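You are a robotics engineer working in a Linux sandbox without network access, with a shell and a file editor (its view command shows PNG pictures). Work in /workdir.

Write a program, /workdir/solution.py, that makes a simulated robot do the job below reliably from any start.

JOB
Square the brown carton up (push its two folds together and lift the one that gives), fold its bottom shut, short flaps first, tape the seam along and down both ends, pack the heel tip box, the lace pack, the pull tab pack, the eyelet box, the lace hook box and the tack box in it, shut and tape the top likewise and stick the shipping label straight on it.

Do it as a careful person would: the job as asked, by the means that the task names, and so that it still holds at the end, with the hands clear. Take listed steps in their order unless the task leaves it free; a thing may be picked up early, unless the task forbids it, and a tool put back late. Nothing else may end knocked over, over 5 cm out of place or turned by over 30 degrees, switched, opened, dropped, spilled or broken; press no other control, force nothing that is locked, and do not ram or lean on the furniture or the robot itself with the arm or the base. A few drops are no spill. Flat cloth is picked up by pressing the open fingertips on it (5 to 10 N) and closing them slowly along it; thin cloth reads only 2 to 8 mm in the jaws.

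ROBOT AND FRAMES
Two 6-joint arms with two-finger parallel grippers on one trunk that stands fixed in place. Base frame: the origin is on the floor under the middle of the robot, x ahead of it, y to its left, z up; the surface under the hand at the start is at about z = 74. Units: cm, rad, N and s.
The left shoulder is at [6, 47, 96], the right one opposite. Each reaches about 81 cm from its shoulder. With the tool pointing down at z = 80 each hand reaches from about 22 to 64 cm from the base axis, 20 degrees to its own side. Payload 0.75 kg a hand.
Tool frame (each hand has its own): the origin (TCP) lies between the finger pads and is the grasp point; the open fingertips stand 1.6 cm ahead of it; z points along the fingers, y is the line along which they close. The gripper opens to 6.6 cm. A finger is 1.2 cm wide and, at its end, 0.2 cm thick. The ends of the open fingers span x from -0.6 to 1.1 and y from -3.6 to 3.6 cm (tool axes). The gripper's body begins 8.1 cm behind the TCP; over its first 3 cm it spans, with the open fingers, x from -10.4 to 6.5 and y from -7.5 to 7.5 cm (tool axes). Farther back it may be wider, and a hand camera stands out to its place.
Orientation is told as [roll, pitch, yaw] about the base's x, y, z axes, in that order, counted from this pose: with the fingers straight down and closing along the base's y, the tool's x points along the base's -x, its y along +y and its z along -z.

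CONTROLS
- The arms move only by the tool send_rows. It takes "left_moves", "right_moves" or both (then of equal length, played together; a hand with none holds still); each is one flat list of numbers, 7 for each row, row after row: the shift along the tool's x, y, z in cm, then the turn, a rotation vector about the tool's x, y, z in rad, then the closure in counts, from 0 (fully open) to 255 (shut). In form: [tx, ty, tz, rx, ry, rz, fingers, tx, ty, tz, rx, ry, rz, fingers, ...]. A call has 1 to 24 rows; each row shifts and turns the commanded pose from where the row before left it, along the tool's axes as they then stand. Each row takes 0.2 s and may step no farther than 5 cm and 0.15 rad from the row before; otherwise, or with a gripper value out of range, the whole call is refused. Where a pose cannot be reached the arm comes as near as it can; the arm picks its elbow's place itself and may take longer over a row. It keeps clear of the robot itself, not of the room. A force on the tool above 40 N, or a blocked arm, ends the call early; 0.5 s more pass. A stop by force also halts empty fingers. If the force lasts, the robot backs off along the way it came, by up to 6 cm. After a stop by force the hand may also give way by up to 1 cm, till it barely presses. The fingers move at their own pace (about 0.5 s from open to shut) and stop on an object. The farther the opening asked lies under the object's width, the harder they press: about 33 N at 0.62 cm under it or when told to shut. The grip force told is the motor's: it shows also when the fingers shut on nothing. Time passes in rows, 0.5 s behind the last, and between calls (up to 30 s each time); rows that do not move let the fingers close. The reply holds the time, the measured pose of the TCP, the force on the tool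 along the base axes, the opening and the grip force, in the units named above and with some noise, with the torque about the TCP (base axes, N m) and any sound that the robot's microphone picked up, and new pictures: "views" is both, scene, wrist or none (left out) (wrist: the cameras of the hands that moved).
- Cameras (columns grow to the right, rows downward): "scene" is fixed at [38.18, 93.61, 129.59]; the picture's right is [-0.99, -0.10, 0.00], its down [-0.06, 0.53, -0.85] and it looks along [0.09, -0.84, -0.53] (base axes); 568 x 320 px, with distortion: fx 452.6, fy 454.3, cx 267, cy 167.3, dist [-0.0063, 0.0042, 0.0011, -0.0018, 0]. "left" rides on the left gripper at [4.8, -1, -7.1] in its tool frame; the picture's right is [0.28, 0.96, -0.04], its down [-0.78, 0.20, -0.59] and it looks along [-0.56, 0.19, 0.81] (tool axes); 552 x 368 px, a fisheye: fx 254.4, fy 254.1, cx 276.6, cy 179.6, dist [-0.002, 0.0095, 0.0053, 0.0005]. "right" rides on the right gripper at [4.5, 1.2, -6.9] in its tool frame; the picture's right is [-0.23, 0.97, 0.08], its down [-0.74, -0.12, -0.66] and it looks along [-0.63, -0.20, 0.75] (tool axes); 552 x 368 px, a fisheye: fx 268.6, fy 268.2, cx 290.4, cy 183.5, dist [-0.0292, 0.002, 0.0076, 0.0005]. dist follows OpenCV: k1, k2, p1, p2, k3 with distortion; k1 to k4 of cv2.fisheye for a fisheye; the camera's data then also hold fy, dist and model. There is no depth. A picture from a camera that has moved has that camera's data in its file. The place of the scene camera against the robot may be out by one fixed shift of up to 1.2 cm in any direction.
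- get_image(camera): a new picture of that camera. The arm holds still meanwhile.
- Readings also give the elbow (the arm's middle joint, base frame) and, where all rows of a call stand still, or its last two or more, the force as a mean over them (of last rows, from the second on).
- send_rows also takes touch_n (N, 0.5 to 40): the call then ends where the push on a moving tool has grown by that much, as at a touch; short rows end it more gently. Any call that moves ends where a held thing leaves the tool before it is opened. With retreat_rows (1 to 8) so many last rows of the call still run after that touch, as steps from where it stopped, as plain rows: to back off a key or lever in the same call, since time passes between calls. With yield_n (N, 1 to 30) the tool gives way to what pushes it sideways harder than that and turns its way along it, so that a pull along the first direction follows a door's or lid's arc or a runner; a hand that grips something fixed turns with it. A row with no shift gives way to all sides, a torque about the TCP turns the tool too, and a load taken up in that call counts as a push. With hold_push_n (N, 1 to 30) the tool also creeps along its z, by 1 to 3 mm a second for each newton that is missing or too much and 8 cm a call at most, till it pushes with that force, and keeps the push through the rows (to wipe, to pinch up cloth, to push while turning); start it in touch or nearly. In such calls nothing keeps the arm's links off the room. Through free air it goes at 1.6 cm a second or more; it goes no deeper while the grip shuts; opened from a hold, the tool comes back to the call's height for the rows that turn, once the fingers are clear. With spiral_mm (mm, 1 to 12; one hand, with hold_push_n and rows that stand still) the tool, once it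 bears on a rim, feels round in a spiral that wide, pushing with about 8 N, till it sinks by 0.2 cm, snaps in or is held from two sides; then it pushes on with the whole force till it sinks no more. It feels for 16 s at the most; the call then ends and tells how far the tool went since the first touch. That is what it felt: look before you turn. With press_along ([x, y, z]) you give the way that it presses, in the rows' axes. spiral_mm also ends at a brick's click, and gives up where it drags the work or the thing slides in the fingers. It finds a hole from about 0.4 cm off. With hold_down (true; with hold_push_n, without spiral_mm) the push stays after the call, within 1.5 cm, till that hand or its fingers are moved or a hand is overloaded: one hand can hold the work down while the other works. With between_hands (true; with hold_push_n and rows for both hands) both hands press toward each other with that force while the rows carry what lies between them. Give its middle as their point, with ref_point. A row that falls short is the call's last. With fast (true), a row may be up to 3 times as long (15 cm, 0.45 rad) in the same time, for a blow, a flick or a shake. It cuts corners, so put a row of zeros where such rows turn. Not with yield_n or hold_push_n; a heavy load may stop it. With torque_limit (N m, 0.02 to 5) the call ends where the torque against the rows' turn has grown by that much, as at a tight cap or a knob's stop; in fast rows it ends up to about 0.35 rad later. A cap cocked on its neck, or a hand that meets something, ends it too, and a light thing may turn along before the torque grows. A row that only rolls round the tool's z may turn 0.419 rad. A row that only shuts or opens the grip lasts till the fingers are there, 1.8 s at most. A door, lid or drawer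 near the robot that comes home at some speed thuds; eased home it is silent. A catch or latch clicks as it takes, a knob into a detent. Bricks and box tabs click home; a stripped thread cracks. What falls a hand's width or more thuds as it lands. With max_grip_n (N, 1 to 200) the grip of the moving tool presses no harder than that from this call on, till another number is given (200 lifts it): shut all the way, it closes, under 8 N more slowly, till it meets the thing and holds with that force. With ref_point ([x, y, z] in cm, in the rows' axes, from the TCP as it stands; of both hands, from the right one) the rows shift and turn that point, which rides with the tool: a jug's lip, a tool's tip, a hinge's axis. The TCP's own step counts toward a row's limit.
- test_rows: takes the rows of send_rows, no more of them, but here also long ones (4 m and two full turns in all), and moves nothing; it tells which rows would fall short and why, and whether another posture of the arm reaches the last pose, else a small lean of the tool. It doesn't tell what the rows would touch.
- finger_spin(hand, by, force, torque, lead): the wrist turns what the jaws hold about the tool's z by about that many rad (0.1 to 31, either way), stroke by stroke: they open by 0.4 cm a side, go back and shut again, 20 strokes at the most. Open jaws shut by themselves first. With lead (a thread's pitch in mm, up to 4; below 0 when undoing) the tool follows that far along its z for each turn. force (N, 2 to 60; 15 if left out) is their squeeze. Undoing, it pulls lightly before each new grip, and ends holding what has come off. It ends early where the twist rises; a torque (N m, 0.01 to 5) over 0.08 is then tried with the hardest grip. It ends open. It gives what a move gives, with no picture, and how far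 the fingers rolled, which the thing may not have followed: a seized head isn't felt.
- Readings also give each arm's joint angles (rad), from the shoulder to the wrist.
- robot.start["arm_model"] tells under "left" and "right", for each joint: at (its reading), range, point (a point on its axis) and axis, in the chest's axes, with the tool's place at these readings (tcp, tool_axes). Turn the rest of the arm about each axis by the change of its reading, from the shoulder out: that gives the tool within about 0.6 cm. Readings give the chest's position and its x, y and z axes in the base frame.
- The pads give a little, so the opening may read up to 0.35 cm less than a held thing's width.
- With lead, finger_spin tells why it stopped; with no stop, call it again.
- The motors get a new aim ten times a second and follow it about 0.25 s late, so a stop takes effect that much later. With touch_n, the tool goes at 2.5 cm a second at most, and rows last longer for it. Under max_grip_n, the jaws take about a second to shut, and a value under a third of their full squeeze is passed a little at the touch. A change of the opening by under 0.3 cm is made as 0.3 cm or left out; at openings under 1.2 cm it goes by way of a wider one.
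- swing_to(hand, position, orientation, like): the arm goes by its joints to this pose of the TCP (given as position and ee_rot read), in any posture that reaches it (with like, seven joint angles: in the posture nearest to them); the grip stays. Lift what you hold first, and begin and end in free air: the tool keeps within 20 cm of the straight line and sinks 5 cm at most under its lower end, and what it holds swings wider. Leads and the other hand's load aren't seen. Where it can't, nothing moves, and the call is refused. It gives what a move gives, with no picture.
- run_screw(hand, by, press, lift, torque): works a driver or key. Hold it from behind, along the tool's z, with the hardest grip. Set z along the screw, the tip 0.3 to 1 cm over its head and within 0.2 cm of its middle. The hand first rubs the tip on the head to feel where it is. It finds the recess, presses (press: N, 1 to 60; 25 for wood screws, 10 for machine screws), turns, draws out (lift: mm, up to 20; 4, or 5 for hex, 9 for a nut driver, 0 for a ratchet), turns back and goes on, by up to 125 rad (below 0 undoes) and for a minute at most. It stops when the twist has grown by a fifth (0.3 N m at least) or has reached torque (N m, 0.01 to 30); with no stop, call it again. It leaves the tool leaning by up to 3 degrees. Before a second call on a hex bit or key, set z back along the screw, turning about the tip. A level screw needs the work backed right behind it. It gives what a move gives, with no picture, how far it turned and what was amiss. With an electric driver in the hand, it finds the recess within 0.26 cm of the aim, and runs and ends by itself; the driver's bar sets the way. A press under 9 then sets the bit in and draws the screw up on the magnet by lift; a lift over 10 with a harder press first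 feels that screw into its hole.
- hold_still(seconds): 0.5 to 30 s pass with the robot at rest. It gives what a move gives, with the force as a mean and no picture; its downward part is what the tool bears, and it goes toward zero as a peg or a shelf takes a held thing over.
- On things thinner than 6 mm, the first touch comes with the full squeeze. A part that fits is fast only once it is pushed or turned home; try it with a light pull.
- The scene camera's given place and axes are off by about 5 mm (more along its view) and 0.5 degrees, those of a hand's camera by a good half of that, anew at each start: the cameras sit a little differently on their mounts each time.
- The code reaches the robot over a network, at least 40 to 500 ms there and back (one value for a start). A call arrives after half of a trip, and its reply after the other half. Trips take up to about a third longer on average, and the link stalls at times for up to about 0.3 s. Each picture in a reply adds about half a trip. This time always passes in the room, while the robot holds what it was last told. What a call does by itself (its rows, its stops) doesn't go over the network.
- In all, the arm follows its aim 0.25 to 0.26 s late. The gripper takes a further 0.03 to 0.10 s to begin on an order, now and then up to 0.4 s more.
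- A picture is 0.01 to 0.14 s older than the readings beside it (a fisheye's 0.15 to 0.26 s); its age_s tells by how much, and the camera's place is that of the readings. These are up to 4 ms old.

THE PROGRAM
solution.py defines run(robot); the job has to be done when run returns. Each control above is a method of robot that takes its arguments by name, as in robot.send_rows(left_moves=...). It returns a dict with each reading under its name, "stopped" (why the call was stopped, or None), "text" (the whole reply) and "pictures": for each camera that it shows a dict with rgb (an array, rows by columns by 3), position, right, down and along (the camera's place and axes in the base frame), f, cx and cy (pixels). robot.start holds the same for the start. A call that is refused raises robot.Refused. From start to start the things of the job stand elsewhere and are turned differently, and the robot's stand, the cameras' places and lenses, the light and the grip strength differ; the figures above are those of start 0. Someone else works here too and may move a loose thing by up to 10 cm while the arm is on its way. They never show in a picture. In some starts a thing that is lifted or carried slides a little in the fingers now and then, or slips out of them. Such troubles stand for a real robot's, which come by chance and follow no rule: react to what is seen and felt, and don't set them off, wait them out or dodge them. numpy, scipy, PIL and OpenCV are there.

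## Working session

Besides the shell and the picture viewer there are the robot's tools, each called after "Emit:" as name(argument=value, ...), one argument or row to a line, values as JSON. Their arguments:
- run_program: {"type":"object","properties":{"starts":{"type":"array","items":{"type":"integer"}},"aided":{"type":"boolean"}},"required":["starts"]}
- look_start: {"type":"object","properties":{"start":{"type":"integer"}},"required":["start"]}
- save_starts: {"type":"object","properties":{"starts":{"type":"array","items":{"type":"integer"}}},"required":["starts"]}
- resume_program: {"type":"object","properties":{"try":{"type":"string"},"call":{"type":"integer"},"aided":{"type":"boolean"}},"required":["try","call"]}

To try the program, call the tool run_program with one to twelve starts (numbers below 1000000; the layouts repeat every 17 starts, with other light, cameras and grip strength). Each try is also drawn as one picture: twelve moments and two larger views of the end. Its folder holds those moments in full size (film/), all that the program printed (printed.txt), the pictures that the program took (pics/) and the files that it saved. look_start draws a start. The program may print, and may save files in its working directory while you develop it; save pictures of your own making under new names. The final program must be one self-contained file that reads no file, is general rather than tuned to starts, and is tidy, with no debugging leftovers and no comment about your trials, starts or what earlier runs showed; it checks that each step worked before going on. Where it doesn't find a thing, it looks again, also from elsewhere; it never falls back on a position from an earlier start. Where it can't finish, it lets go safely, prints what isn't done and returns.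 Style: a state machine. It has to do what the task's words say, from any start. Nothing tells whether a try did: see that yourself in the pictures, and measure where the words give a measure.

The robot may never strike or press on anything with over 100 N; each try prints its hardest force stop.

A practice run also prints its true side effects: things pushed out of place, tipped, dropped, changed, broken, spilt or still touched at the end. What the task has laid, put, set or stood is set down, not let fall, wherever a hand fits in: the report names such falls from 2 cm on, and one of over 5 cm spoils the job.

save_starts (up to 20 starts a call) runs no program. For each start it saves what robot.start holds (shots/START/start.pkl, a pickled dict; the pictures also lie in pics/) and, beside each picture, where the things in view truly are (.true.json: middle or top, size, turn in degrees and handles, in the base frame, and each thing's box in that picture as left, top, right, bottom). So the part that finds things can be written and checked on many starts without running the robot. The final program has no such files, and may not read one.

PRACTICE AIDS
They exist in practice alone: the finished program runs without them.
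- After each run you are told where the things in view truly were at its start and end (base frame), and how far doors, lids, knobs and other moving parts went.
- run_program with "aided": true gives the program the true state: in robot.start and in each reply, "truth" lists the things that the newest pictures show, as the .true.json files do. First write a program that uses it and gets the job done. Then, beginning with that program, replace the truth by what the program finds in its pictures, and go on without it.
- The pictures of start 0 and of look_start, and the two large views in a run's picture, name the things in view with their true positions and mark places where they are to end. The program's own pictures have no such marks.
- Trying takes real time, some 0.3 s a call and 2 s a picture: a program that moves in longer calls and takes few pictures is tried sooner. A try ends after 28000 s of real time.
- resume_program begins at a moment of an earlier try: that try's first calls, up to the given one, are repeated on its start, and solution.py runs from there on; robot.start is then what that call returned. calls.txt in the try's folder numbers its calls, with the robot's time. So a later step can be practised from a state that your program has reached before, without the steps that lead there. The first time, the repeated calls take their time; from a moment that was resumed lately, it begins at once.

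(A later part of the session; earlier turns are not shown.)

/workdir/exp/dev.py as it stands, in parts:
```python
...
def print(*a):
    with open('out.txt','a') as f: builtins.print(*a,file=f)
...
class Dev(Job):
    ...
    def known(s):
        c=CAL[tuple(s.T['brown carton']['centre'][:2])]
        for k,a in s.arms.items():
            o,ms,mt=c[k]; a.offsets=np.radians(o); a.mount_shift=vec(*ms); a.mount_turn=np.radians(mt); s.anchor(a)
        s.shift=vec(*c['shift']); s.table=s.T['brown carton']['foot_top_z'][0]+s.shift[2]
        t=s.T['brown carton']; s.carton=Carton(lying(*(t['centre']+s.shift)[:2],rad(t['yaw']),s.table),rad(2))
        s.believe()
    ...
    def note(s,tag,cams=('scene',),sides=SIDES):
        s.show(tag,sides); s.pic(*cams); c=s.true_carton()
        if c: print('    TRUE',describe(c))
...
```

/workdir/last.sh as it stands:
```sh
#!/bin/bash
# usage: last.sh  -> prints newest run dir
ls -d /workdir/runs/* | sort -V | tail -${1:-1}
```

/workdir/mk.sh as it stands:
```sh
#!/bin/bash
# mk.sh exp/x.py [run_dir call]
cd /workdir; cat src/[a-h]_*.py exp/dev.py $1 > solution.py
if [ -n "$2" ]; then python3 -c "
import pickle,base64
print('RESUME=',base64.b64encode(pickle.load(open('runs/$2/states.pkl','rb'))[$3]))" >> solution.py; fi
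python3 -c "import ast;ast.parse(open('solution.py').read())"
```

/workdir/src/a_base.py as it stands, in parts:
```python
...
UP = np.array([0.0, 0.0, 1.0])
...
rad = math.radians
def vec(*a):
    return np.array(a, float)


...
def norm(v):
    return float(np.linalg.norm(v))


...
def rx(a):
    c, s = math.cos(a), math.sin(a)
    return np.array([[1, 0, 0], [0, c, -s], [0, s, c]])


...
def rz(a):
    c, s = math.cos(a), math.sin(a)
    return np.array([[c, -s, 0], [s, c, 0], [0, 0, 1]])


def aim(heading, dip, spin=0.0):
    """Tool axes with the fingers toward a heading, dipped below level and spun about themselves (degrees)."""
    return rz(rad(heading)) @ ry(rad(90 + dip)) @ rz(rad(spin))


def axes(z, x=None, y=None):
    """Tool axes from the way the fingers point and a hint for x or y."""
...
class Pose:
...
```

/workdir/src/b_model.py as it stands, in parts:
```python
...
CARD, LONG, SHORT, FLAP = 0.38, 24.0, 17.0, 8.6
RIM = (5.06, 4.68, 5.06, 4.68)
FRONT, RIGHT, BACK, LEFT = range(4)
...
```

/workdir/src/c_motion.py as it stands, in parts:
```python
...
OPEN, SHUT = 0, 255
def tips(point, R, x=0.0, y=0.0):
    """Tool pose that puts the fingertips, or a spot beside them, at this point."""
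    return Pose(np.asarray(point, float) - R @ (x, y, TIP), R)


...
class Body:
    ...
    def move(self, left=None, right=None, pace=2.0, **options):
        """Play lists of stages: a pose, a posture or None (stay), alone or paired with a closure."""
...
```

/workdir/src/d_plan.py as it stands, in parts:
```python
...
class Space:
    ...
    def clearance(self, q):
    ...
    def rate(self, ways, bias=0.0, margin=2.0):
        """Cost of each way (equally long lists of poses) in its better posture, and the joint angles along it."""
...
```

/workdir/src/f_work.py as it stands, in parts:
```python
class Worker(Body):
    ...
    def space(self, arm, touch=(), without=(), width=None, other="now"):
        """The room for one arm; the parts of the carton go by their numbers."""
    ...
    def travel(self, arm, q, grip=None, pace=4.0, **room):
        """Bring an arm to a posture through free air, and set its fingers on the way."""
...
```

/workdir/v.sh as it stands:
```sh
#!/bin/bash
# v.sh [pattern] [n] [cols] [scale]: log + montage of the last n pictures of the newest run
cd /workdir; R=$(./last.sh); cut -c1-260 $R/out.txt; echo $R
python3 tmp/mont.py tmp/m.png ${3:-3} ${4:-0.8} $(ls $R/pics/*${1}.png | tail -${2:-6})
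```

```bash
cd /workdir; cat src/d_plan.py src/f_work.py src/g_steps.py exp/dev.py exp/s1.py
```

```text
FRAME = [(Pose((-10, 0, 63.3)), (30, 62, 20)), (Pose((6, 47, 88)), (7, 7, 10)), (Pose((6, -47, 88)), (7, 7, 10))]


def ball_gaps(a, ra, b, rb):
    """Least gap between two sets of balls."""
    d = (a ** 2).sum(-1)[..., None] + (b ** 2).sum(-1)[..., None, :] - 2 * a @ np.swapaxes(b, -1, -2)
    return (np.sqrt(np.maximum(d, 0)) - ra[:, None] - rb).min((-1, -2))


class Space:
    """What one arm has to keep clear of: things, the work (which its finger ends and load may touch) and the other arm."""
    LEVER = vec(55, 55, 45, 22, 24, 12)

    def __init__(self, arm, things, work=(), other=None, width=None):
        self.arm, self.other, self.width = arm, other, width
        self.things, self.work = Boxes(list(things) + FRAME), Boxes(work)

    def clearance(self, q):
        c, r = self.arm.balls(q, self.width)
        links = len(Arm.LINK_RADII)
        free = (self.things.distance(c) - r).min(-1)
        body = np.r_[FINGER_ENDS:len(r) - links - 1 - len(self.arm.load), len(r) - links - 1:len(r)]
        free = np.minimum(free, (self.work.distance(c[..., body, :]) - r[body]).min(-1))
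        free = np.minimum(free, ball_gaps(c[..., :-links - 1, :], r[:-links - 1], c[..., 2 - links:, :], r[2 - links:]))
        if self.other is not None:
            free = np.minimum(free, ball_gaps(c, r, *self.other) - 0.5)
        if self.arm.load_up is not None:
            free = np.minimum(free, 12 + 40 * (self.arm.link.sweep(q)[2] @ self.arm.load_up)[..., 2])
        return free

    def rate(self, ways, bias=0.0, margin=2.0):
        """Cost of each way (equally long lists of poses) in its better posture, and the joint angles along it."""
        link = self.arm.link
        q = link.solve(np.array([[a.p for a in way] for way in ways]), np.array([[a.R for a in way] for way in ways]))
        q = np.unwrap(q, axis=2)
        slack = link.slack(q - self.arm.offsets).min(-1)
        bend = np.abs(q[..., 4]).min(-1)
        jump = np.abs(np.diff(q[..., 3], axis=2, prepend=q[..., :1, 3])).max(-1)
        cost = bias + 30 * np.maximum(0.25 - slack, 0) ** 2 + 15 * np.maximum(0.5 - bend, 0) ** 2
        cost = cost + 0.03 * np.abs(q[:, :, 0] - self.arm.goal_q).sum(-1) + 0.1 * (q[:, :, 0, 4] < 0)
        cost[(slack < 0.03) | (bend < 0.17) | (jump > 1.3)] = np.inf
        usable = np.isfinite(cost)
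        if usable.any():
            free = self.clearance(q[usable]).min(-1)
            cost[usable] += 4 * (np.maximum(margin - free, 0) / margin) ** 2 + 20 * np.maximum(-free, 0)
        best, each = cost.argmin(0), np.arange(len(ways))
        return cost[best, each], q[best, each]

    def choose(self, ways, bias=0.0, margin=2.0, limit=10.0):
        """The number of the best way and the joint angles along it."""
        cost, q = self.rate(ways, np.asarray(bias), margin)
        best = int(cost.argmin())
        self.cost = cost[best]
        if self.cost > limit:
            raise Setback("the %s hand has no room to work" % self.arm.side)
        return best, q[best]

    def route(self, start, end, margin=2.0):
        """Postures that lead from start to end through free air."""
        ends = self.clearance(np.array([start, end]))
        span = lambda a, b: np.linalg.norm((a - b) * self.LEVER, axis=-1)

        def reached(a, b):
            line = np.linspace(a, b, int(span(a, b) / 1.2) + 2)
            need = np.minimum(ends[0] + 0.04 * span(line, start), ends[1] + 0.04 * span(line, end)) - 0.15
            blocked = np.flatnonzero(self.clearance(line) < np.minimum(need, margin))
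            return (line[max(blocked[0] - 2, 0)], False) if len(blocked) else (b, True)

        def branch(tree, i):
            return [] if i < 0 else branch(tree, tree[1][i]) + [tree[0][i]]

        def grow(tree, toward):
            i = int(span(np.array(tree[0]), toward).argmin())
            q, whole = reached(tree[0][i], toward)
            tree[0].append(q)
            tree[1].append(i)
            return q, whole

        if reached(start, end)[1]:
            return [end]
        chance = np.random.default_rng(0)
        low = np.maximum(Linkage.LOW + 0.2, (-0.9, -1.2, 0.7, -3, -1.6, -3))
        high = np.minimum(Linkage.HIGH - 0.2, (1.7, 1.0, 2.7, 3, 1.9, 3))
        trees, found = (([start], [-1]), ([end], [-1])), []
        for n in range(900):
            spread = vec(0.4, 0.4, 0.4, 0.6, 0.6, 0.8) * min(0.5 + n / 60, 2.5)
            toward = start + (end - start) * chance.uniform(0, 1) + spread * (chance.normal(size=6) - (0, 0.7, 0.2, 0, 0, 0))
            if grow(trees[1 - n % 2], grow(trees[n % 2], np.clip(toward, low, high))[0])[1]:
                path = branch(trees[0], len(trees[0][0]) - 1) + branch(trees[1], len(trees[1][0]) - 1)[-2::-1]
                found.append(self.shorten(path, lambda a, b: reached(a, b)[1]))
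            if len(found) >= 4 or (found and n > 100):
                return min(found, key=lambda path: span(np.array(path[1:]), np.array(path[:-1])).sum())[1:]
        raise Setback("the %s arm finds no free way" % self.arm.side)

    @staticmethod
    def shorten(path, open_between):
        for _ in range(3):
            i = 1
            while i < len(path) - 1:
                if open_between(path[i - 1], path[i + 1]):
                    del path[i]
                    continue
                nearer = 0.7 * path[i] + 0.15 * (path[i - 1] + path[i + 1])
                if open_between(path[i - 1], nearer) and open_between(nearer, path[i + 1]):
                    path[i] = nearer
                i += 1
        return path


class Worker(Body):
    """The arms in the room: what stands where, and free moves round it."""

    def __init__(self, robot):
        super().__init__(robot)
        self.table = None
        self.carton = None
        self.things = {}

    def other(self, arm):
        return self.right if arm is self.left else self.left

    def space(self, arm, touch=(), without=(), width=None, other="now"):
        """The room for one arm; the parts of the carton go by their numbers."""
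        groups = dict(self.things, table=[(Pose((60, 0, self.table - 10)), (60, 90, 10))])
        groups.update({k: [part] for k, part in enumerate(self.carton.boxes().parts if self.carton else ())})
        named = lambda name, names: name in names or (isinstance(name, int) and "carton" in names)
        parts = lambda touched: [part for name, group in groups.items() for part in group
                                 if not named(name, without) and named(name, touch) == touched]
        mate = self.other(arm)
        balls = None if other is None else mate.balls(mate.goal_q if isinstance(other, str) else other)
        return Space(arm, parts(False), parts(True), balls, width)

    def go(self, arm, way, **options):
        return self.move(**{arm.side: way}, **options)

    def travel(self, arm, q, grip=None, pace=4.0, **room):
        """Bring an arm to a posture through free air, and set its fingers on the way."""
        grip = arm.grip if grip is None else grip
        for _ in range(3):
            width = max(arm.width, 6.6 * (1 - grip / 255))
            route = self.space(arm, width=width, **room).route(arm.goal_q, q)
            if self.go(arm, [(stage, grip) for point in route for stage in (point, None)], pace=pace):
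                if np.abs(arm.q - q).max() < 0.12:
                    return
                self.anchor(arm)
        raise Setback("the %s arm does not get through" % arm.side)

    def park(self, arm):
        self.travel(arm, arm.link.postures(Pose(arm.link.shoulder * (1, 0.9, 1) + (30, 0, 6), aim(0, 90)))[0])


STANDING = RIM[FRONT] + FLAP


def wall_hold(pose, spin, squeeze=0.6, lean=0.0, along=0.0, corner=90.0):
    """Poses of the left and right hand with the open fingertips on the carton's long walls.

    The pose has x along these walls and y to the left hand; lean tilts the fingers toward its -z."""
    hands = []
    for side, way in zip((1, -1), spin):
        point = vec(along + side * SHORT / 2 * math.cos(rad(corner)), side * (SHORT / 2 * math.sin(rad(corner)) + CARD - squeeze), 0)
        point[1] += side * 0.6 * abs(math.sin(rad(lean)))
        hands.append(pose * tips(point, axes(vec(0, -side * math.cos(rad(lean)), -math.sin(rad(lean))), y=vec(side * way, 0, 0))))
    return tuple(hands)


class Job(Worker):
    def both(self, pairs, **options):
        return self.move(*map(list, zip(*pairs)), **options)

    def square(self):
        flat = self.carton.pose
        site = Pose((*flat(SHORT / 2, SHORT / 2, 0)[:2], self.table), axes(UP, x=flat.R[:, 0]))
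        half = (LONG + SHORT) / 2

        def hands(corner, foot, squeeze=0.0, lift=0.0):
            """Poses of both hands on the folds for an opening angle and a place of the right fold."""
            fold = vec(foot - SHORT - LONG * math.cos(rad(corner)), 0, CARD + (LONG - 0.4) * math.sin(rad(corner)))
            left = site.R @ aim(0, np.interp(corner, (20, 85), (67, 30)))
            right = site.R @ aim(180, np.interp(corner, (50, 80), (67, 40)))
            return (tips(site(fold + (squeeze / 2, 0, lift)), left, np.interp(corner, (20, 70), (-0.6, 0))),
                    tips(site(foot - squeeze / 2, 0, np.interp(corner, (50, 80), (CARD, 1.5)) + lift), right, -0.6))

        def opening(end):
            return [hands(a, np.interp(a, (15, 50, 84), (half, 10, end)), np.interp(a, (15, 40), (2.0, 0)), np.interp(a, (15, 40), (0.8, 0)))
                    for a in (15, 25, 37, 50, 62, 74, 84)]

        def squared(end):
            return site * Pose((end - SHORT / 2, 0, LONG / 2 + CARD), axes(vec(0, -1, 0), x=UP))

        above, down = hands(0, half, -2.0, 7), hands(0, half, -2.0, -0.25)
        ends, plans = (9, 6, 3), []
        for i, arm in enumerate((self.left, self.right)):
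            ways = [[above[i], down[i]] + [pair[i] for pair in opening(end)] for end in ends]
            plans.append(self.space(arm, ["table"], ["carton"], 6.6, None).rate(ways))
        best = int(np.argmin(plans[0][0] + plans[1][0]))
        end = ends[best]
        print("square", end, plans[0][0], plans[1][0])
        self.travel(self.right, plans[1][1][best][0], OPEN)
        self.travel(self.left, plans[0][1][best][0], OPEN)
        self.move(*down, pace=1.2)
        self.move(*hands(0, half, 1.6, -0.2), pace=0.5)
        self.both([hands(1, half, 2.6, 0.8), hands(5, half, 3.4, 0.8), hands(10, half, 3.4, 0.8)], pace=0.5)
        self.both(opening(end), pace=1.2)
        return squared(end)

    def stand(self, lying, place, spin=(1, 1)):
        walls = lambda a, b, **k: (wall_hold(lying, spin, along=a, **k)[0], wall_hold(lying, spin, along=b, **k)[1])
        level = [tips(lying(h, s * (SHORT / 2 + CARD + 0.3), 0), axes(-s * lying.R[:, 1], x=-UP)) for s, h in ((1, 8), (-1, -2))]
        self.both([level, walls(6, 0, squeeze=-0.4), walls(2, 2, squeeze=-0.4)], pace=1.5)
        self.note("walls")
        self.both([walls(2, 2)], pace=0.5)
        self.note("held")
        high = lambda pose: Pose((*pose.p[:2], self.table + 20.5), pose.R)
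        way = [lying.moved(UP * 3)] + [high(lying.toward(place, s)) for s in np.linspace(0.1, 0.9, 7)] + [place.moved(UP * 3)]
        self.both([wall_hold(pose, spin, along=2) for pose in way], pace=1.5)
        self.note("turned")
        self.both([wall_hold(place, spin, along=2)], pace=0.6)
        self.note("down")
        self.both([wall_hold(place, spin, along=2, squeeze=0.3, corner=a) for a in (100, 112, 124, 134, 143)], pace=0.8)
        self.note("over")
        self.both([wall_hold(place, spin, along=2, squeeze=s, corner=a) for a, s in ((130, 0.2), (115, 0.1), (100, 0), (90, -0.3), (90, -5))], pace=0.8)
        self.note("free")


np.set_printoptions(suppress=True, precision=2, linewidth=200)
import time, pickle, builtins, base64, zlib, sys
def print(*a):
    with open('out.txt','a') as f: builtins.print(*a,file=f)
CAL={(41.6,9.6):dict(left=([1.68,0.71,-0.68,-4.68,-1.78,-2.26],[-0.1,0.3,0.39],[-0.4,0.04,-0.03]),right=([0.77,0.48,-0.67,-2.18,-1.28,0.2],[0.06,-0.01,0.16],[0.01,-0.22,0.]),shift=(0.74,0.02,0.1))}
def enc(o):
    if isinstance(o,dict): return {k:enc(v) for k,v in o.items()}
    if type(o) in (list,tuple): return type(o)(enc(v) for v in o)
    if type(o).__name__ in globals() and hasattr(o,'__dict__'): return {'@':type(o).__name__,'d':enc(o.__dict__)}
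    return o
def dec(o):
    if isinstance(o,dict):
        if '@' in o:
            x=object.__new__(globals()[o['@']]); x.__dict__.update(dec(o['d'])); return x
        return {k:dec(v) for k,v in o.items()}
    if type(o) in (list,tuple): return type(o)(dec(v) for v in o)
    return o
class Spy:
    def __init__(s,robot): s._r=robot; s.n=0; s.Refused=robot.Refused; s.start=dict(robot.start); s.hook=None; s.before=None
    def __getattr__(s,name):
        def call(**k):
            if s.before: s.before()
            s.n+=1
            r=getattr(s._r,name)(**k)
            if s.hook: s.hook(name,r)
            return r
        return call
class Dev(Job):
    def __init__(s, robot):
        spy=Spy(robot); s.T={}; s._fresh={}; s._states={}; s._pics=[]; s._calls=[]; s.v={}; s.shift=np.zeros(3)
        res=globals().get('RESUME')
        if res:
            st=dec(pickle.loads(zlib.decompress(base64.b64decode(res)))); spy.start={**st['reply'],**spy.start}
            spy.start.setdefault('arm_model',{k:{'point':[0,[6,y,0]]} for k,y in zip(SIDES,(47,-47))})
        Job.__init__(s,spy); spy.hook=s.hook; spy.before=s.snap
        if res:
            spy.n=st.pop('n'); st.pop('reply'); arms=st.pop('arms'); s.__dict__.update(st)
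            for k in SIDES: s.arms[k].__dict__.update(arms[k].__dict__)
        else: s.hook('start',spy.start)
    def known(s):
        c=CAL[tuple(s.T['brown carton']['centre'][:2])]
        for k,a in s.arms.items():
            o,ms,mt=c[k]; a.offsets=np.radians(o); a.mount_shift=vec(*ms); a.mount_turn=np.radians(mt); s.anchor(a)
        s.shift=vec(*c['shift']); s.table=s.T['brown carton']['foot_top_z'][0]+s.shift[2]
        t=s.T['brown carton']; s.carton=Carton(lying(*(t['centre']+s.shift)[:2],rad(t['yaw']),s.table),rad(2))
        s.believe()
    def snap(s):
        st={k:v for k,v in s.__dict__.items() if k[0]!='_' and k not in('robot','left','right','reply','views')}
        st.update(n=s.robot.n,reply={k:v for k,v in s.reply.items() if k not in('pictures','truth')})
        s._states[s.robot.n]=zlib.compress(pickle.dumps(enc(st)))
    def hook(s,name,r):
        if r.get('truth') and r.get('pictures'):
            for t in r['truth']: s.T[t['name']]=t; s._fresh[t['name']]=t
        for c,p in (r.get('pictures') or {}).items():
            s._pics.append(dict(n=s.robot.n,cam=c,data=p,truth=r.get('truth'),arms=enc(s.arms),carton=enc(s.carton),table=s.table,things=enc(s.things),tag=sys._getframe(3).f_code.co_name))
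        if name!='get_image':
            if name!='start': s._fresh={}
            s._calls.append((name,r.get('stopped'),r.get('t'),{k:(a.told.p,a.told.R,joints_read(r,k),r[k+'_contact_force'],r[k+'_ft_torque'],a.drift,a.goal_q-a.offsets) for k,a in s.arms.items() if k+'_contact_force' in r}))
            for l in r.get('text','').split('\n'):
                if l and not l.startswith(('t:','left_','right_','chest','truth','pictures','taken')) and 'joints allow' not in l and 'stops so far' not in l: print('   TXT',s.robot.n,l[:220])
    def show(s,tag,sides=SIDES):
        for k in sides:
            a=s.arms[k]; m=a.pose; g=a.goal
            print(f"#{s.robot.n} {tag} {k[0]} tip{m(0,0,TIP).round(1)} e{m.p-g.p} er{np.degrees(turn_of(m.R@g.R.T)).round(1)} F{a.force.round()} w{a.width}")
    def pic(s,*cams):
        for c in cams: s.robot.get_image(camera=c)
    def true_carton(s):
        return true_carton(s._fresh,s.T,s.shift,s.carton)
    def believe(s):
        c=s.true_carton()
        if c: s.carton=c
        for n,t in s.T.items():
            if 'carton' in n or 'size' not in t or 'centre' not in t: continue
            P=Pose(t['centre']+s.shift,rz(rad(t['yaw'])))
            if 'gun' in n:
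                if not len(s.right.load): s.gun=P*Pose((14.13,-5.05,0)); s.things['gun']=gun_parts(s.gun)
            else: s.things[n]=[(P,np.array(t['size'])/2)]
    def note(s,tag,cams=('scene',),sides=SIDES):
        s.show(tag,sides); s.pic(*cams); c=s.true_carton()
        if c: print('    TRUE',describe(c))
    def save(s):
        s.snap()
        pickle.dump(s._pics,open('pics.pkl','wb')); pickle.dump(s._calls,open('calls.pkl','wb')); pickle.dump(s._states,open('states.pkl','wb'))
WALLS=('front','right','back','left')
PARTS=['brown carton']+['brown carton %s wall'%w for w in WALLS[1:]]+['brown carton %s %s flap'%(w,e) for e in('bottom','top') for w in WALLS]
def describe(c):
    return f"mid{c.middle().round(1)} x{c.pose.R[:,0]} z{c.pose.R[:,2]} corner {math.degrees(c.corner):.1f} flaps{np.degrees(c.folds).round().astype(int)}"
def true_carton(F,T,shift,prior=None):
    corner=prior.corner if prior else rad(2)
    for k in (1,2,3):
        if PARTS[k] in F: corner=rad(F[PARTS[k]]['now'] if k!=2 else 180-F[PARTS[k]]['now'])
    c=Carton(Pose(),corner,[rad(T[n]['now']) if n in T else 0 for n in PARTS[4:]]); B=c.boxes(); a=[];b=[]
    for k,n in enumerate(PARTS):
        if n in F:
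            a.append(B.p[k]); b.append(F[n]['centre']+shift)
            if k>=4: a.append(c.crease(k%4,BOTTOM if k<8 else TOP).p); b.append(F[n]['pivot']+shift)
    if len(a)<3: return None
    a=np.array(a); b=np.array(b)
    if np.linalg.svd(a-a.mean(0))[1][1]<2: return None
    R=Rotation.align_vectors(b-b.mean(0),a-a.mean(0))[0].as_matrix(); c.pose=Pose(b.mean(0)-R@a.mean(0),R)
    return c
def eye(target,heading,dip,dist,spin=0):
    R=aim(heading,dip,spin); v=R@unit(vec(-0.3,0,0.95)); cam=vec(*target)-v*dist
    return Pose(cam-R@vec(4.6,0,-7),R)
def run(robot):
    d=Dev(robot)
    try: main(d)
    except Exception:
        import traceback; print(traceback.format_exc()[-900:])
    d.save()
def main(d):
    flat=d.carton.pose
    site = Pose((*flat(SHORT / 2, SHORT / 2, 0)[:2], d.table), axes(UP, x=flat.R[:, 0]))
    L=site * Pose((3 - SHORT / 2, 0, LONG / 2 + CARD), axes(vec(0, -1, 0), x=UP))
    d.stand(L,Pose((45,3,d.table+STANDING),rz(rad(-18))))
```

View /workdir/start0/pics/000_scene.png

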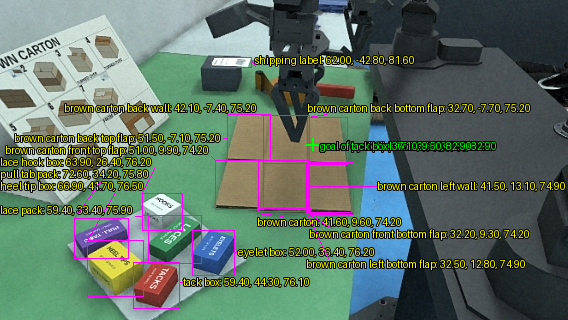

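```bash
cd /workdir; ./v.sh scene 6; cat runs/020_start0/out.txt | cut -c1-240; cat runs/020_start0/calls.txt | cut -c1-150; cat tmp/mont.py
```

```text
   TXT 14 stopped in row 4 (right hand): the force on the tool passed its limit at 40 N (the readings are from after the stop); the commanded pose is now the measured one
#16 walls l tip[42.1 17.4 96.5] e[-0.02 -0.01  0.03] er[ 0.3 -0.1 -0.1] F[-1. -1. -2.] w6.6
#16 walls r tip[43.  -0.  74.7] e[0. 0. 0.] er[0. 0. 0.] F[ 5.  4. -3.] w6.6
    TRUE mid[42.5  8.8 90.7] x[-0.   -0.06 -1.  ] z[ 1.    0.03 -0.  ] corner 62.3 flaps[0 0 0 0 0 0 0 0]
   TXT 18 right hand out of reach, approached as far as the arm can: row 10 (row 10: joint 6 at its end (1 is at the shoulder); short by 0.3 cm and 0.052 rad)
#20 held l tip[42.4 16.6 93.5] e[-0.03  0.01 -0.03] er[-0.   0.1  0.1] F[-1.  1. -1.] w6.6
#20 held r tip[43.1 -0.7 79. ] e[-0.02  0.01  0.03] er[ 0.1 -0.1  0.1] F[-0.  0. -1.] w6.6
    TRUE mid[35.5  9.4 94.2] x[ 0.41 -0.17 -0.9 ] z[0.91 0.   0.41] corner 50.4 flaps[0 2 0 0 0 0 0 0]
   TXT 22 right hand out of reach, approached as far as the arm can: row 1 (row 1: joint 6 at its end (1 is at the shoulder); short by 1.3 cm and 0.105 rad)
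#24 turned l tip[42.3 16.4 93.3] e[-0.03  0.   -0.02] er[ 0.1 -0.  -0.1] F[ 1. -0. -3.] w6.6
#24 turned r tip[43.  -0.7 79. ] e[0. 0. 0.] er[0. 0. 0.] F[ 3.  2. -3.] w6.6
    TRUE mid[35.5  9.2 94.3] x[ 0.41 -0.16 -0.9 ] z[0.91 0.   0.41] corner 50.1 flaps[0 2 0 0 0 0 0 0]
#26 down l tip[49.5 10.2 88.1] e[ 0.02 -0.02  0.38] er[-0.2 -0.7  0.2] F[-17.   6.   8.] w6.6
#26 down r tip[44.4 -5.6 87.6] e[ 0.06 -0.14 -0.18] er[ 0.   0.3 -0.2] F[  9.   6. -10.] w6.6
    TRUE mid[37.8 12.  87.3] x[ 0.34 -0.92 -0.22] z[0.71 0.1  0.7 ] corner 25.4 flaps[0 2 0 0 1 0 0 0]
#28 over l tip[43.1 10.3 87.6] e[ 1.05  0.92 -0.21] er[-0.   0.2  1.8] F[ 22.  -1. -13.] w6.51
#28 over r tip[51.7 -4.8 88.6] e[-0.03 -0.13  0.78] er[ 0.9 -0.2 -0. ] F[-12.  -8.   9.] w6.6
    TRUE mid[36.1  8.6 85.4] x[ 0.37 -0.91 -0.19] z[0.8  0.21 0.56] corner 2.0 flaps[-3  2  0  0  0 -2  3  0]
#30 free l tip[51.2 15.6 88.1] e[-0.03  0.    0.34] er[-0.3 -0.3  0.1] F[-19.   3.   6.] w6.6
#30 free r tip[ 42.4 -10.7  87.7] e[-0.21  0.12 -0.06] er[ 0.2 -0.   0.2] F[  8.   6. -10.] w6.6
    TRUE mid[32.7  9.2 75.3] x[ 0.08 -1.    0.  ] z[ 1.    0.08 -0.  ] corner 5.2 flaps[-3  2 -1  0  0 -2 -1  0]
/workdir/runs/021_start0
square 3 [1.01 0.14 0.12 0.12] [8.47 8.47 8.47 8.47]
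#8 pinched l tip[42.3 21.8 74.3] e[0.36 0.42 0.3 ] er[ 0.1 -0.2 -0.1] F[-13.  12.   9.] w6.6
#8 pinched r tip[ 43.7 -19.6  74.4] e[ 0.46 -0.49  0.34] er[-0.2 -0.6 -0. ] F[-15. -14.  11.] w6.6
    TRUE mid[42.6  1.1 74.9] x[ 0.03 -1.   -0.  ] z[ 1.    0.03 -0.  ] corner 2.0 flaps[0 0 0 0 0 0 0 0]
#10 lifted l tip[42.2 21.7 78.5] e[ 0.24  1.53 -0.68] er[ 1.3  0.3 -0. ] F[ -1.  14. -10.] w6.6
#10 lifted r tip[ 43.6 -19.7  74.4] e[ 0.46 -1.41 -0.58] er[-1.3 -0.   0.2] F[ -9. -18.  -1.] w6.6
    TRUE mid[42.7  1.  77.1] x[ 0.03 -0.99 -0.1 ] z[ 1.    0.03 -0.01] corner 2.0 flaps[0 0 0 0 0 0 0 0]
#12 open l tip[42.3 17.6 98.4] e[0.18 0.06 0.3 ] er[-0.2 -0.2  0.2] F[-12.   6.   3.] w6.6
#12 open r tip[42.9 -2.5 74.7] e[ 0.16 -0.18  0.15] er[-0.1 -0.4 -0.1] F[ -9. -11.   6.] w6.6
    TRUE mid[42.2  7.5 86.8] x[ 0.   -0.09 -1.  ] z[ 1.    0.04 -0.  ] corner 86.9 flaps[0 0 0 0 0 0 0 0]
#16 over l tip[42.8 -3.7 89.2] e[0.02 0.11 0.42] er[-0.4 -0.1  0.1] F[-13.  12.   3.] w6.6
#16 over r tip[ 35.9 -42.4 100.4] e[-0.11 -0.1   0.  ] er[-0.1  0.1 -0.1] F[11.  2.  2.] w6.6
    TRUE mid[42.  11.8 77.6] x[ 0.03 -1.   -0.02] z[1.   0.03 0.  ] corner 21.0 flaps[0 0 0 0 0 0 0 0]
#19 released l tip[ 41.7  30.1 100.1] e[-0.04  0.01 -0.14] er[-0.3  0.2  0. ] F[16. -2. -0.] w6.6
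#19 released r tip[ 35.9 -42.4 100.4] e[-0.11 -0.1   0.  ] er[-0.1  0.1 -0.1] F[11.  3.  2.] w6.6
    TRUE mid[42.  11.8 77.6] x[ 0.03 -1.   -0.02] z[ 1.    0.03 -0.  ] corner 21.0 flaps[1 0 0 0 1 0 0 0]
1 0.8 s swing_to
2 1.6 s swing_to
3 4.6 s send_rows
4 4.7 s get_image
5 7.7 s send_rows
6 11.3 s send_rows
7 13.4 s send_rows
8 14.8 s send_rows
9 14.9 s get_image
10 18.1 s send_rows
11 18.2 s get_image
12 23.5 s send_rows
13 23.6 s get_image
14 25.8 s send_rows
15 30.4 s send_rows
16 35.6 s send_rows
17 35.7 s get_image
18 40.0 s send_rows
19 43.9 s send_rows
20 44.0 s get_image
import cv2, numpy as np, sys
def mont(files, out, cols=3, scale=1.0, label=True):
    ims=[]
    for f in files:
        im=cv2.imread(f) if isinstance(f,str) else f
        if scale!=1: im=cv2.resize(im,None,fx=scale,fy=scale,interpolation=cv2.INTER_CUBIC if scale>1 else cv2.INTER_AREA)
        im=im.copy()
        if label and isinstance(f,str): cv2.putText(im,f[-32:],(2,12),0,0.4,(0,255,255),1)
        ims.append(im)
    h=max(i.shape[0] for i in ims); w=max(i.shape[1] for i in ims)
    rows=(len(ims)+cols-1)//cols
    M=np.zeros((rows*h,cols*w,3),np.uint8)
    for k,i in enumerate(ims):
        M[(k//cols)*h:(k//cols)*h+i.shape[0],(k%cols)*w:(k%cols)*w+i.shape[1]]=i
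    cv2.imwrite(out,M)
if __name__=='__main__':
    mont(sys.argv[4:],sys.argv[1],int(sys.argv[2]),float(sys.argv[3]))
```

View /workdir/tmp/m.png

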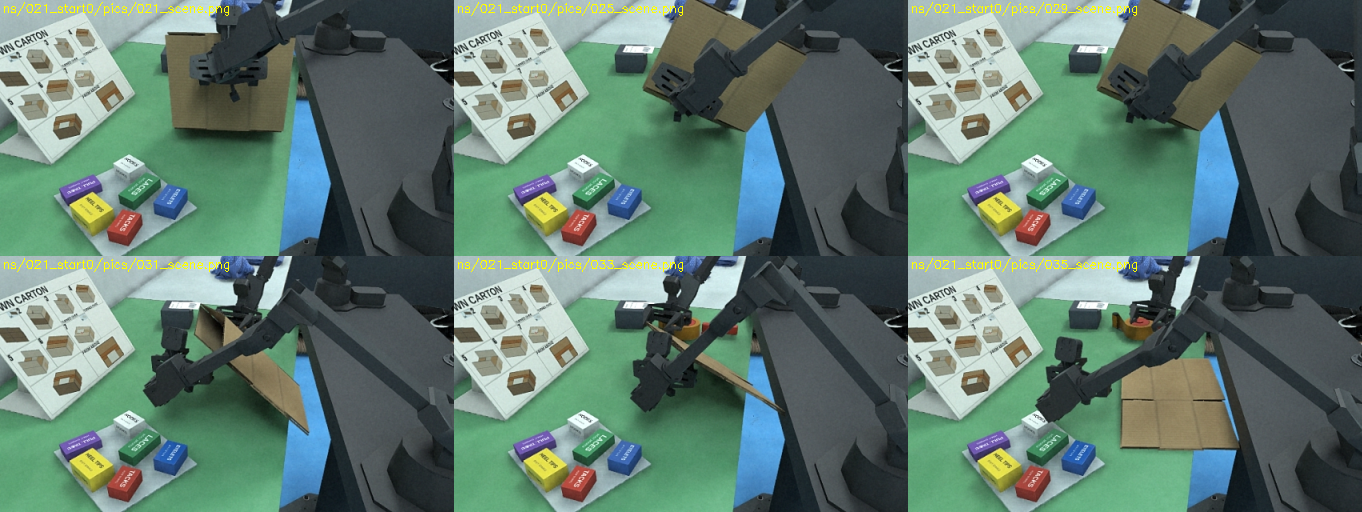

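```bash
cd /workdir; cat > src/g_steps.py <<'EOF'


STANDING = RIM[FRONT] + FLAP


def fold_hold(frame, span, dips=(0, 0)):
    """Both hands with the open fingertips on two folds; the frame has x from the left one to the right one, z along them."""
    hands = []
    for side, dip in zip((-1, 1), dips):
        R = axes(vec(-side * math.cos(rad(dip)), -math.sin(rad(dip)), 0), y=vec(0, 0, side))
        hands.append(frame * tips((side * span / 2, 0, 0), R, -0.6))
    return tuple(hands)


def diagonal(corner):
    """From the left fold to the right one, in the axes of the front wall."""
    return vec(LONG + SHORT * math.cos(rad(corner)), SHORT * math.sin(rad(corner)))


class Job(Worker):
    def both(self, pairs, **options):
        return self.move(*map(list, zip(*pairs)), **options)

    def square(self):
        flat = self.carton.pose
        site = Pose((*flat(SHORT / 2, SHORT / 2, 0)[:2], self.table), axes(UP, x=flat.R[:, 0]))
        half = (LONG + SHORT) / 2

        def hands(corner, foot=0.0, squeeze=0.0, lifts=(0.0, 0.0), dips=(67, 67)):
            across, high = diagonal(corner)
            return (tips(site(foot - half + squeeze / 2, 0, CARD + lifts[0]), site.R @ aim(0, dips[0]), -0.6),
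                    tips(site(foot - half + across - squeeze / 2, 0, CARD + high + lifts[1]), site.R @ aim(180, dips[1]), -0.6))

        above, down = hands(0, 0, -2.0, (7, 7)), hands(2, 0, -2.0, (-0.25, -0.3))
        opening = [hands(20, 1, 1.6, (-0.2, 0.5)), hands(35, 3, 0.4, (-0.1, 0.2), (65, 58)), hands(50, 5, 0, (0, 0), (58, 50)),
                   hands(65, 7, 0, (0.2, 0), (50, 40)), hands(78, 8, 0, (0.6, 0), (42, 32)), hands(90, 8.5, 0, (2, 0), (35, 25))]
        level = site.R @ rx(math.pi / 2)
        span = lambda corner: norm(diagonal(corner)) + 0.5
        raising = [fold_hold(Pose(site(0, 0, z), level @ rz(rad(tilt))), span(corner), (a + tilt, b - tilt))
                   for z, tilt, corner, a, b in ((13, 28, 100, 25, 18), (17, 18, 110, 15, 10), (22, 0, 120, 0, 0))]
        place = lambda s, z: Pose(site(0, 0, z), level @ rx(-s * math.pi / 2))
        tipping = [fold_hold(place(s, z), span(120)) for s, z in ((0.25, 23.5), (0.5, 23.5), (0.75, 21), (1, 16), (1, STANDING + 0.3))]
        way = [above, down] + opening + raising + tipping + [fold_hold(place(1, STANDING), s) for s in (span(147), 33)]
        plans = [self.space(arm, ["table"], ["carton"], 6.6, None).rate([[pair[i] for pair in way]]) for i, arm in enumerate((self.left, self.right))]
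        print("square", plans[0][0], plans[1][0])
        for i, arm in enumerate((self.left, self.right)):
            print(np.c_[np.degrees(plans[i][1][0]).round(), self.space(arm, ["table"], ["carton"], 6.6, None).clearance(plans[i][1][0])])
        self.travel(self.right, plans[1][1][0][0], OPEN)
        self.travel(self.left, plans[0][1][0][0], OPEN)
        assert self.move(*down, pace=1.2)
        assert self.move(*hands(2, 0, 1.6, (-0.2, -0.2)), pace=0.5)
        assert self.both([hands(3, 0, 2.6, (-0.2, 0.6)), hands(6, 0, 3.2, (-0.2, 0.8)), hands(12, 0, 3.0, (-0.2, 0.8))], pace=0.5)
        self.note("broken")
        assert self.both(opening, pace=1.2)
        self.note("open")
        assert self.both(raising, pace=1.5)
        self.note("raised")
        assert self.both(tipping, pace=1.5)
        self.note("stood")
        assert self.both([fold_hold(place(1, STANDING + 0.3), span(143))], pace=0.6)
        self.note("over")
        assert self.both([fold_hold(place(1, STANDING - 0.1), s) for s in (span(130), 33)], pace=0.6)
        self.note("free")
EOF
cat > exp/s2.py <<'EOF'
def main(d):
    d.known()
    d.square()
    d.robot.hold_still(seconds=10); d.note('wait')
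EOF
./mk.sh exp/s2.py
```

```text
(no output)
```

Emit:
run_program(
  starts=[0],
  aided=true,
)

```text
start 0: the program ran to its end; ended at 44 s after 20 calls; force stops 0; side effects: none; picture: runs/022_start0/film.png
truly, at the start (base frame, cm): brown carton middle [41.6, 9.6, 74.2], turned -88.0 degrees; heel tip box middle [66.9, 41.7, 76.5], turned 143.0 degrees; brown carton inside top [37.1, 9.5, 82.9], turned -88.0 degrees; lace pack middle [59.4, 33.4, 75.9], turned 64.0 degrees; pull tab pack middle [72.6, 34.2, 75.8], turned 44.0 degrees; eyelet box middle [52.0, 36.4, 76.2], turned 74.0 degrees; lace hook box middle [63.9, 26.4, 76.2], turned 145.0 degrees; tack box middle [59.4, 44.3, 76.1], turned 78.0 degrees; shipping label middle [62.0, -42.8, 81.6], turned -89.0 degrees; brown carton back bottom flap middle [32.7, -7.7, 75.2], turned to 0.0 degrees (shut 90.0, open 0.0); brown carton front bottom flap middle [32.2, 9.3, 74.2], turned to 0.0 degrees (shut 90.0, open 0.0); brown carton left bottom flap middle [32.5, 12.8, 74.9], turned to 0.0 degrees (shut 90.0, open 0.0); brown carton back wall middle [42.1, -7.4, 75.2], turned to 178.0 degrees (shut 90.0, open 0.0); brown carton left wall middle [41.5, 13.1, 74.9], turned to 2.0 degrees (shut 90.0, open 0.0); brown carton back top flap middle [51.5, -7.1, 75.2], turned to 0.0 degrees (shut 90.0, open 0.0); brown carton front top flap middle [51.0, 9.9, 74.2], turned to 0.0 degrees (shut 90.0, open 0.0)
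truly, at the end (base frame, cm): brown carton middle [41.4, 1.9, 74.2], turned -88.0 degrees; heel tip box middle [66.9, 41.7, 76.5], turned 143.0 degrees; brown carton inside top [37.0, 1.7, 82.9], turned -88.0 degrees; lace pack middle [59.4, 33.4, 75.9], turned 64.0 degrees; pull tab pack middle [72.6, 34.2, 75.8], turned 44.0 degrees; eyelet box middle [52.0, 36.4, 76.2], turned 74.0 degrees; lace hook box middle [63.9, 26.4, 76.2], turned 145.0 degrees; tack box middle [59.4, 44.3, 76.1], turned 78.0 degrees; shipping label middle [62.0, -42.8, 81.6], turned -89.0 degrees; brown carton back wall middle [42.0, -14.2, 79.9], turned to 161.7 degrees (shut 90.0, open 0.0); brown carton back bottom flap middle [32.6, -14.5, 79.9], turned to -0.0 degrees (shut 90.0, open 0.0); brown carton back top flap middle [51.3, -13.9, 79.9], turned to 0.0 degrees (shut 90.0, open 0.0); brown carton left wall middle [41.3, 5.9, 77.3], turned to 18.3 degrees (shut 90.0, open 0.0); brown carton left bottom flap middle [32.3, 5.6, 77.3], turned to 0.1 degrees (shut 90.0, open 0.0); brown carton left top flap middle [50.3, 6.2, 77.3], turned to 0.2 degrees (shut 90.0, open 0.0); red tape gun middle [39.4, -33.4, 76.9], turned -7.0 degrees
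truly, parts that move: brown carton back bottom flap turns from 90 (shut) to 0 (open) degrees: 0 at the start, 0 to 0 on the way, -0 at the end; brown carton front bottom flap turns from 90 (shut) to 0 (open) degrees: 0 at the start, 0 to 0 on the way, 0 at the end; brown carton left bottom flap turns from 90 (shut) to 0 (open) degrees: 0 at the start, 0 to 0.1 on the way, 0.1 at the end; brown carton back wall turns from 90 (shut) to 0 (open) degrees: 178 at the start, 85.7 to 178 on the way, 161.7 at the end; brown carton left wall turns from 90 (shut) to 0 (open) degrees: 2 at the start, 2 to 94.3 on the way, 18.3 at the end; brown carton back top flap turns from 90 (shut) to 0 (open) degrees: 0 at the start, 0 to 0 on the way, 0 at the end; brown carton front top flap turns from 90 (shut) to 0 (open) degrees: 0 at the start, 0 to 0.1 on the way, 0.1 at the end; brown carton left top flap turns from 90 (shut) to 0 (open) degrees: 0 at the start, 0 to 0.2 on the way, 0.2 at the end
```

```bash
cd /workdir; ./v.sh scene 7 4 0.7
```

```text
square [0.12] [0.28]
[[  23.     22.    111.     32.     41.    -88.      4.72]
 [  23.     32.    112.     41.     33.    -99.      3.39]
 [  27.     34.    108.     39.     32.    -94.      3.18]
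 [  28.     35.    107.     43.     32.    -96.      3.07]
 [  27.     36.    108.     58.     33.   -110.      2.86]
 [  27.     38.    108.     73.     36.   -124.      2.56]
 [  25.     41.    108.     86.     41.   -137.      1.91]
 [  24.     41.    109.     93.     47.   -143.      1.91]
 [  22.     39.    112.     98.     57.   -148.      2.55]
 [  20.     34.    113.    101.     65.   -147.      3.22]
 [  21.     29.    114.    108.     76.   -145.      3.85]
 [  21.     26.    114.    108.     76.   -120.      4.19]
 [  21.     26.    115.    108.     76.    -98.      4.24]
 [  21.     29.    115.    109.     77.    -79.      3.8 ]
 [  21.     37.    114.    110.     79.    -63.      2.83]
 [  21.     41.    113.    111.     80.    -65.      2.41]
 [  26.     43.    109.    115.     77.    -64.      2.04]
 [  13.     40.    117.    104.     84.    -67.      2.66]]
[[  25.     26.    104.     31.     45.    -88.      4.22]
 [  25.     35.    104.     37.     37.    -96.      3.04]
 [  27.     28.    102.     31.     44.    -86.      3.97]
 [  23.     24.    105.     42.     47.    -97.      4.53]
 [  21.     21.    106.     51.     51.   -104.      4.79]
 [  20.     21.    106.     64.     55.   -113.      4.79]
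 [  21.     23.    106.     74.     57.   -119.      4.56]
 [  23.     27.    105.     84.     58.   -125.      4.14]
 [  22.     27.    106.     90.     63.   -130.      4.14]
 [  22.     29.    107.     97.     69.   -135.      3.89]
 [  22.     32.    106.    106.     77.   -141.      3.39]
 [  23.     30.    107.    105.     76.   -116.      3.7 ]
 [  23.     30.    107.    105.     76.    -94.      3.76]
 [  23.     33.    108.    106.     77.    -75.      3.35]
 [  23.     40.    107.    108.     79.    -58.      2.44]
 [  23.     43.    106.    108.     79.    -61.      2.06]
 [  28.     45.    102.    112.     76.    -60.      1.67]
 [  15.     42.    110.    102.     84.    -63.      2.35]]
#7 broken l tip[42.5 21.8 74.3] e[0.57 1.14 0.27] er[ 0.4 -0.7  0.2] F[-7. 16. 14.] w6.6
#7 broken r tip[ 43.7 -19.3  78.2] e[ 0.39 -1.18 -0.37] er[-1.1 -0.1 -0.1] F[ -1. -11.  -9.] w6.6
    TRUE mid[42.9  1.3 76.6] x[ 0.04 -1.   -0.  ] z[1.   0.04 0.  ] corner 13.8 flaps[0 0 0 0 0 0 0 0]
#9 open l tip[42.4 13.7 75.9] e[ 0.14  0.21 -0.05] er[ 0.3 -0.3  0.3] F[ 2. -0.  3.] w6.6
#9 open r tip[ 43.3 -11.2  91.3] e[ 0.27 -0.09  0.37] er[ 0.1 -0.2 -0.2] F[-12.  -6.   4.] w6.6
    TRUE mid[42.5  1.3 84. ] x[ 0.04 -1.   -0.08] z[1.   0.04 0.  ] corner 94.3 flaps[0 0 0 0 0 0 0 0]
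#11 raised l tip[42.1 12.  95.1] e[-0.11 -0.05 -0.37] er[ 0.4  0.8 -0.2] F[-1.  0. -8.] w6.6
#11 raised r tip[42.9 -9.8 95.7] e[-0.07 -0.03  0.17] er[-0.1 -0.1  0.1] F[-10.  -4.   4.] w6.6
    TRUE mid[42.4 -5.9 77.7] x[ 0.03 -1.    0.  ] z[1.   0.03 0.  ] corner 22.5 flaps[0 0 0 0 0 0 0 0]
#13 stood l tip[41.5 12.  88.3] e[-0.14 -0.05  0.24] er[-0.1 -0.1 -0.1] F[-9.  4.  8.] w6.6
#13 stood r tip[42.5 -9.7 88.3] e[0.12 0.17 0.22] er[ 0.1 -0.3  0. ] F[-9. -3.  6.] w6.6
    TRUE mid[42.4 -6.  77.6] x[ 0.03 -1.    0.  ] z[ 1.    0.03 -0.  ] corner 20.9 flaps[0 0 0 0 0 0 0 0]
#15 over l tip[41.8  8.7 88.3] e[-0.    0.01  0.26] er[-0.1 -0.4 -0.2] F[-10.   6.   8.] w6.6
#15 over r tip[42.2 -6.5 88.2] e[-0.07 -0.08  0.19] er[ 0.1 -0.2  0.2] F[-10.  -5.   7.] w6.6
    TRUE mid[42.4 -6.  77.4] x[ 0.03 -1.    0.  ] z[ 1.    0.03 -0.  ] corner 20.3 flaps[0 0 0 0 0 0 0 0]
#17 free l tip[41.3 17.6 87.6] e[-0.12  0.05 -0.08] er[-0.2  0.  -0.2] F[ 12.  -5. -12.] w6.6
#17 free r tip[ 42.5 -15.5  87.8] e[-0.07 -0.16  0.09] er[0.1 0.1 0.1] F[ 11.   4. -11.] w6.6
    TRUE mid[42.4 -6.1 77.2] x[ 0.03 -1.   -0.  ] z[ 1.    0.03 -0.  ] corner 18.3 flaps[0 0 0 0 0 0 0 0]
#19 wait l tip[41.3 17.6 87.6] e[-0.12  0.05 -0.08] er[-0.2  0.  -0.2] F[ 12.  -5. -12.] w6.6
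#19 wait r tip[ 42.5 -15.5  87.8] e[-0.07 -0.16  0.09] er[0.1 0.1 0.1] F[ 11.   4. -11.] w6.6
    TRUE mid[42.4 -6.1 77.2] x[ 0.03 -1.   -0.  ] z[ 1.    0.03 -0.  ] corner 18.3 flaps[0 0 0 0 0 0 0 0]
/workdir/runs/022_start0
```

View /workdir/tmp/m.png

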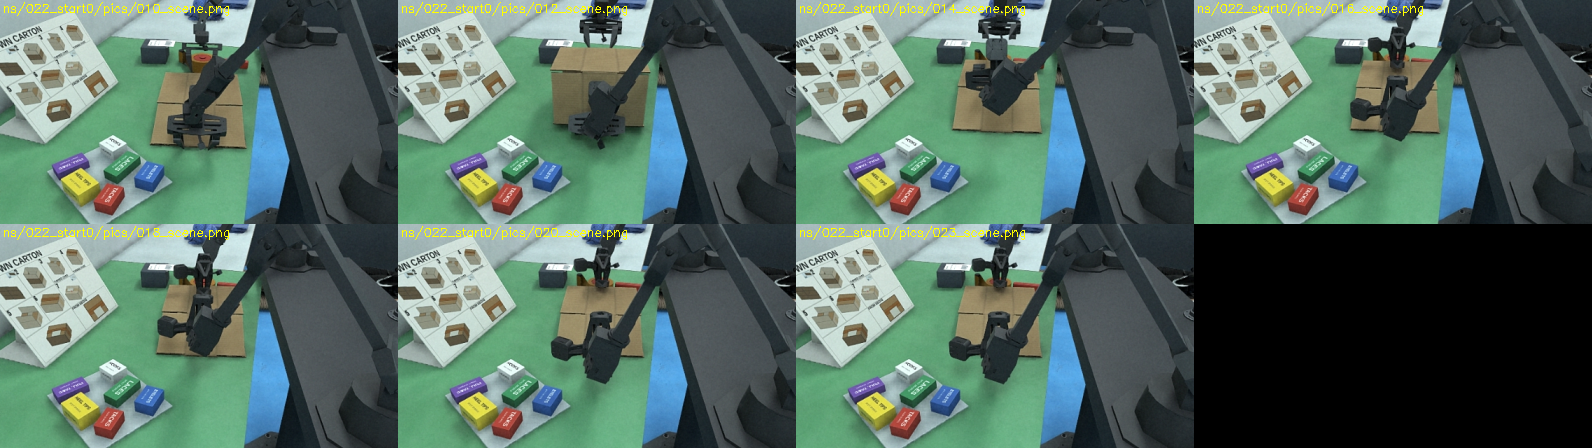

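```bash
cd /workdir; cat > exp/s3.py <<'EOF'
def main(d):
    flat = d.carton.pose
    site = Pose((*flat(SHORT / 2, SHORT / 2, 0)[:2], d.table), axes(UP, x=flat.R[:, 0]))
    level = site.R @ rx(math.pi / 2)
    span = lambda corner: norm(diagonal(corner)) + 0.5
    d.note('0',('left','right','scene'))
    for z, tilt, corner, a, b in ((10.6,31.5,93,33,23),(11.8, 30, 97, 29, 21),(13, 28, 100, 25, 18)):
        d.both([fold_hold(Pose(site(0, 0, z), level @ rz(rad(tilt))), span(corner), (a + tilt, b - tilt))],pace=1.0)
        d.note(str(z),('left','right','scene'))
EOF
./mk.sh exp/s3.py 022_start0 9
```

```text
(no output)
```

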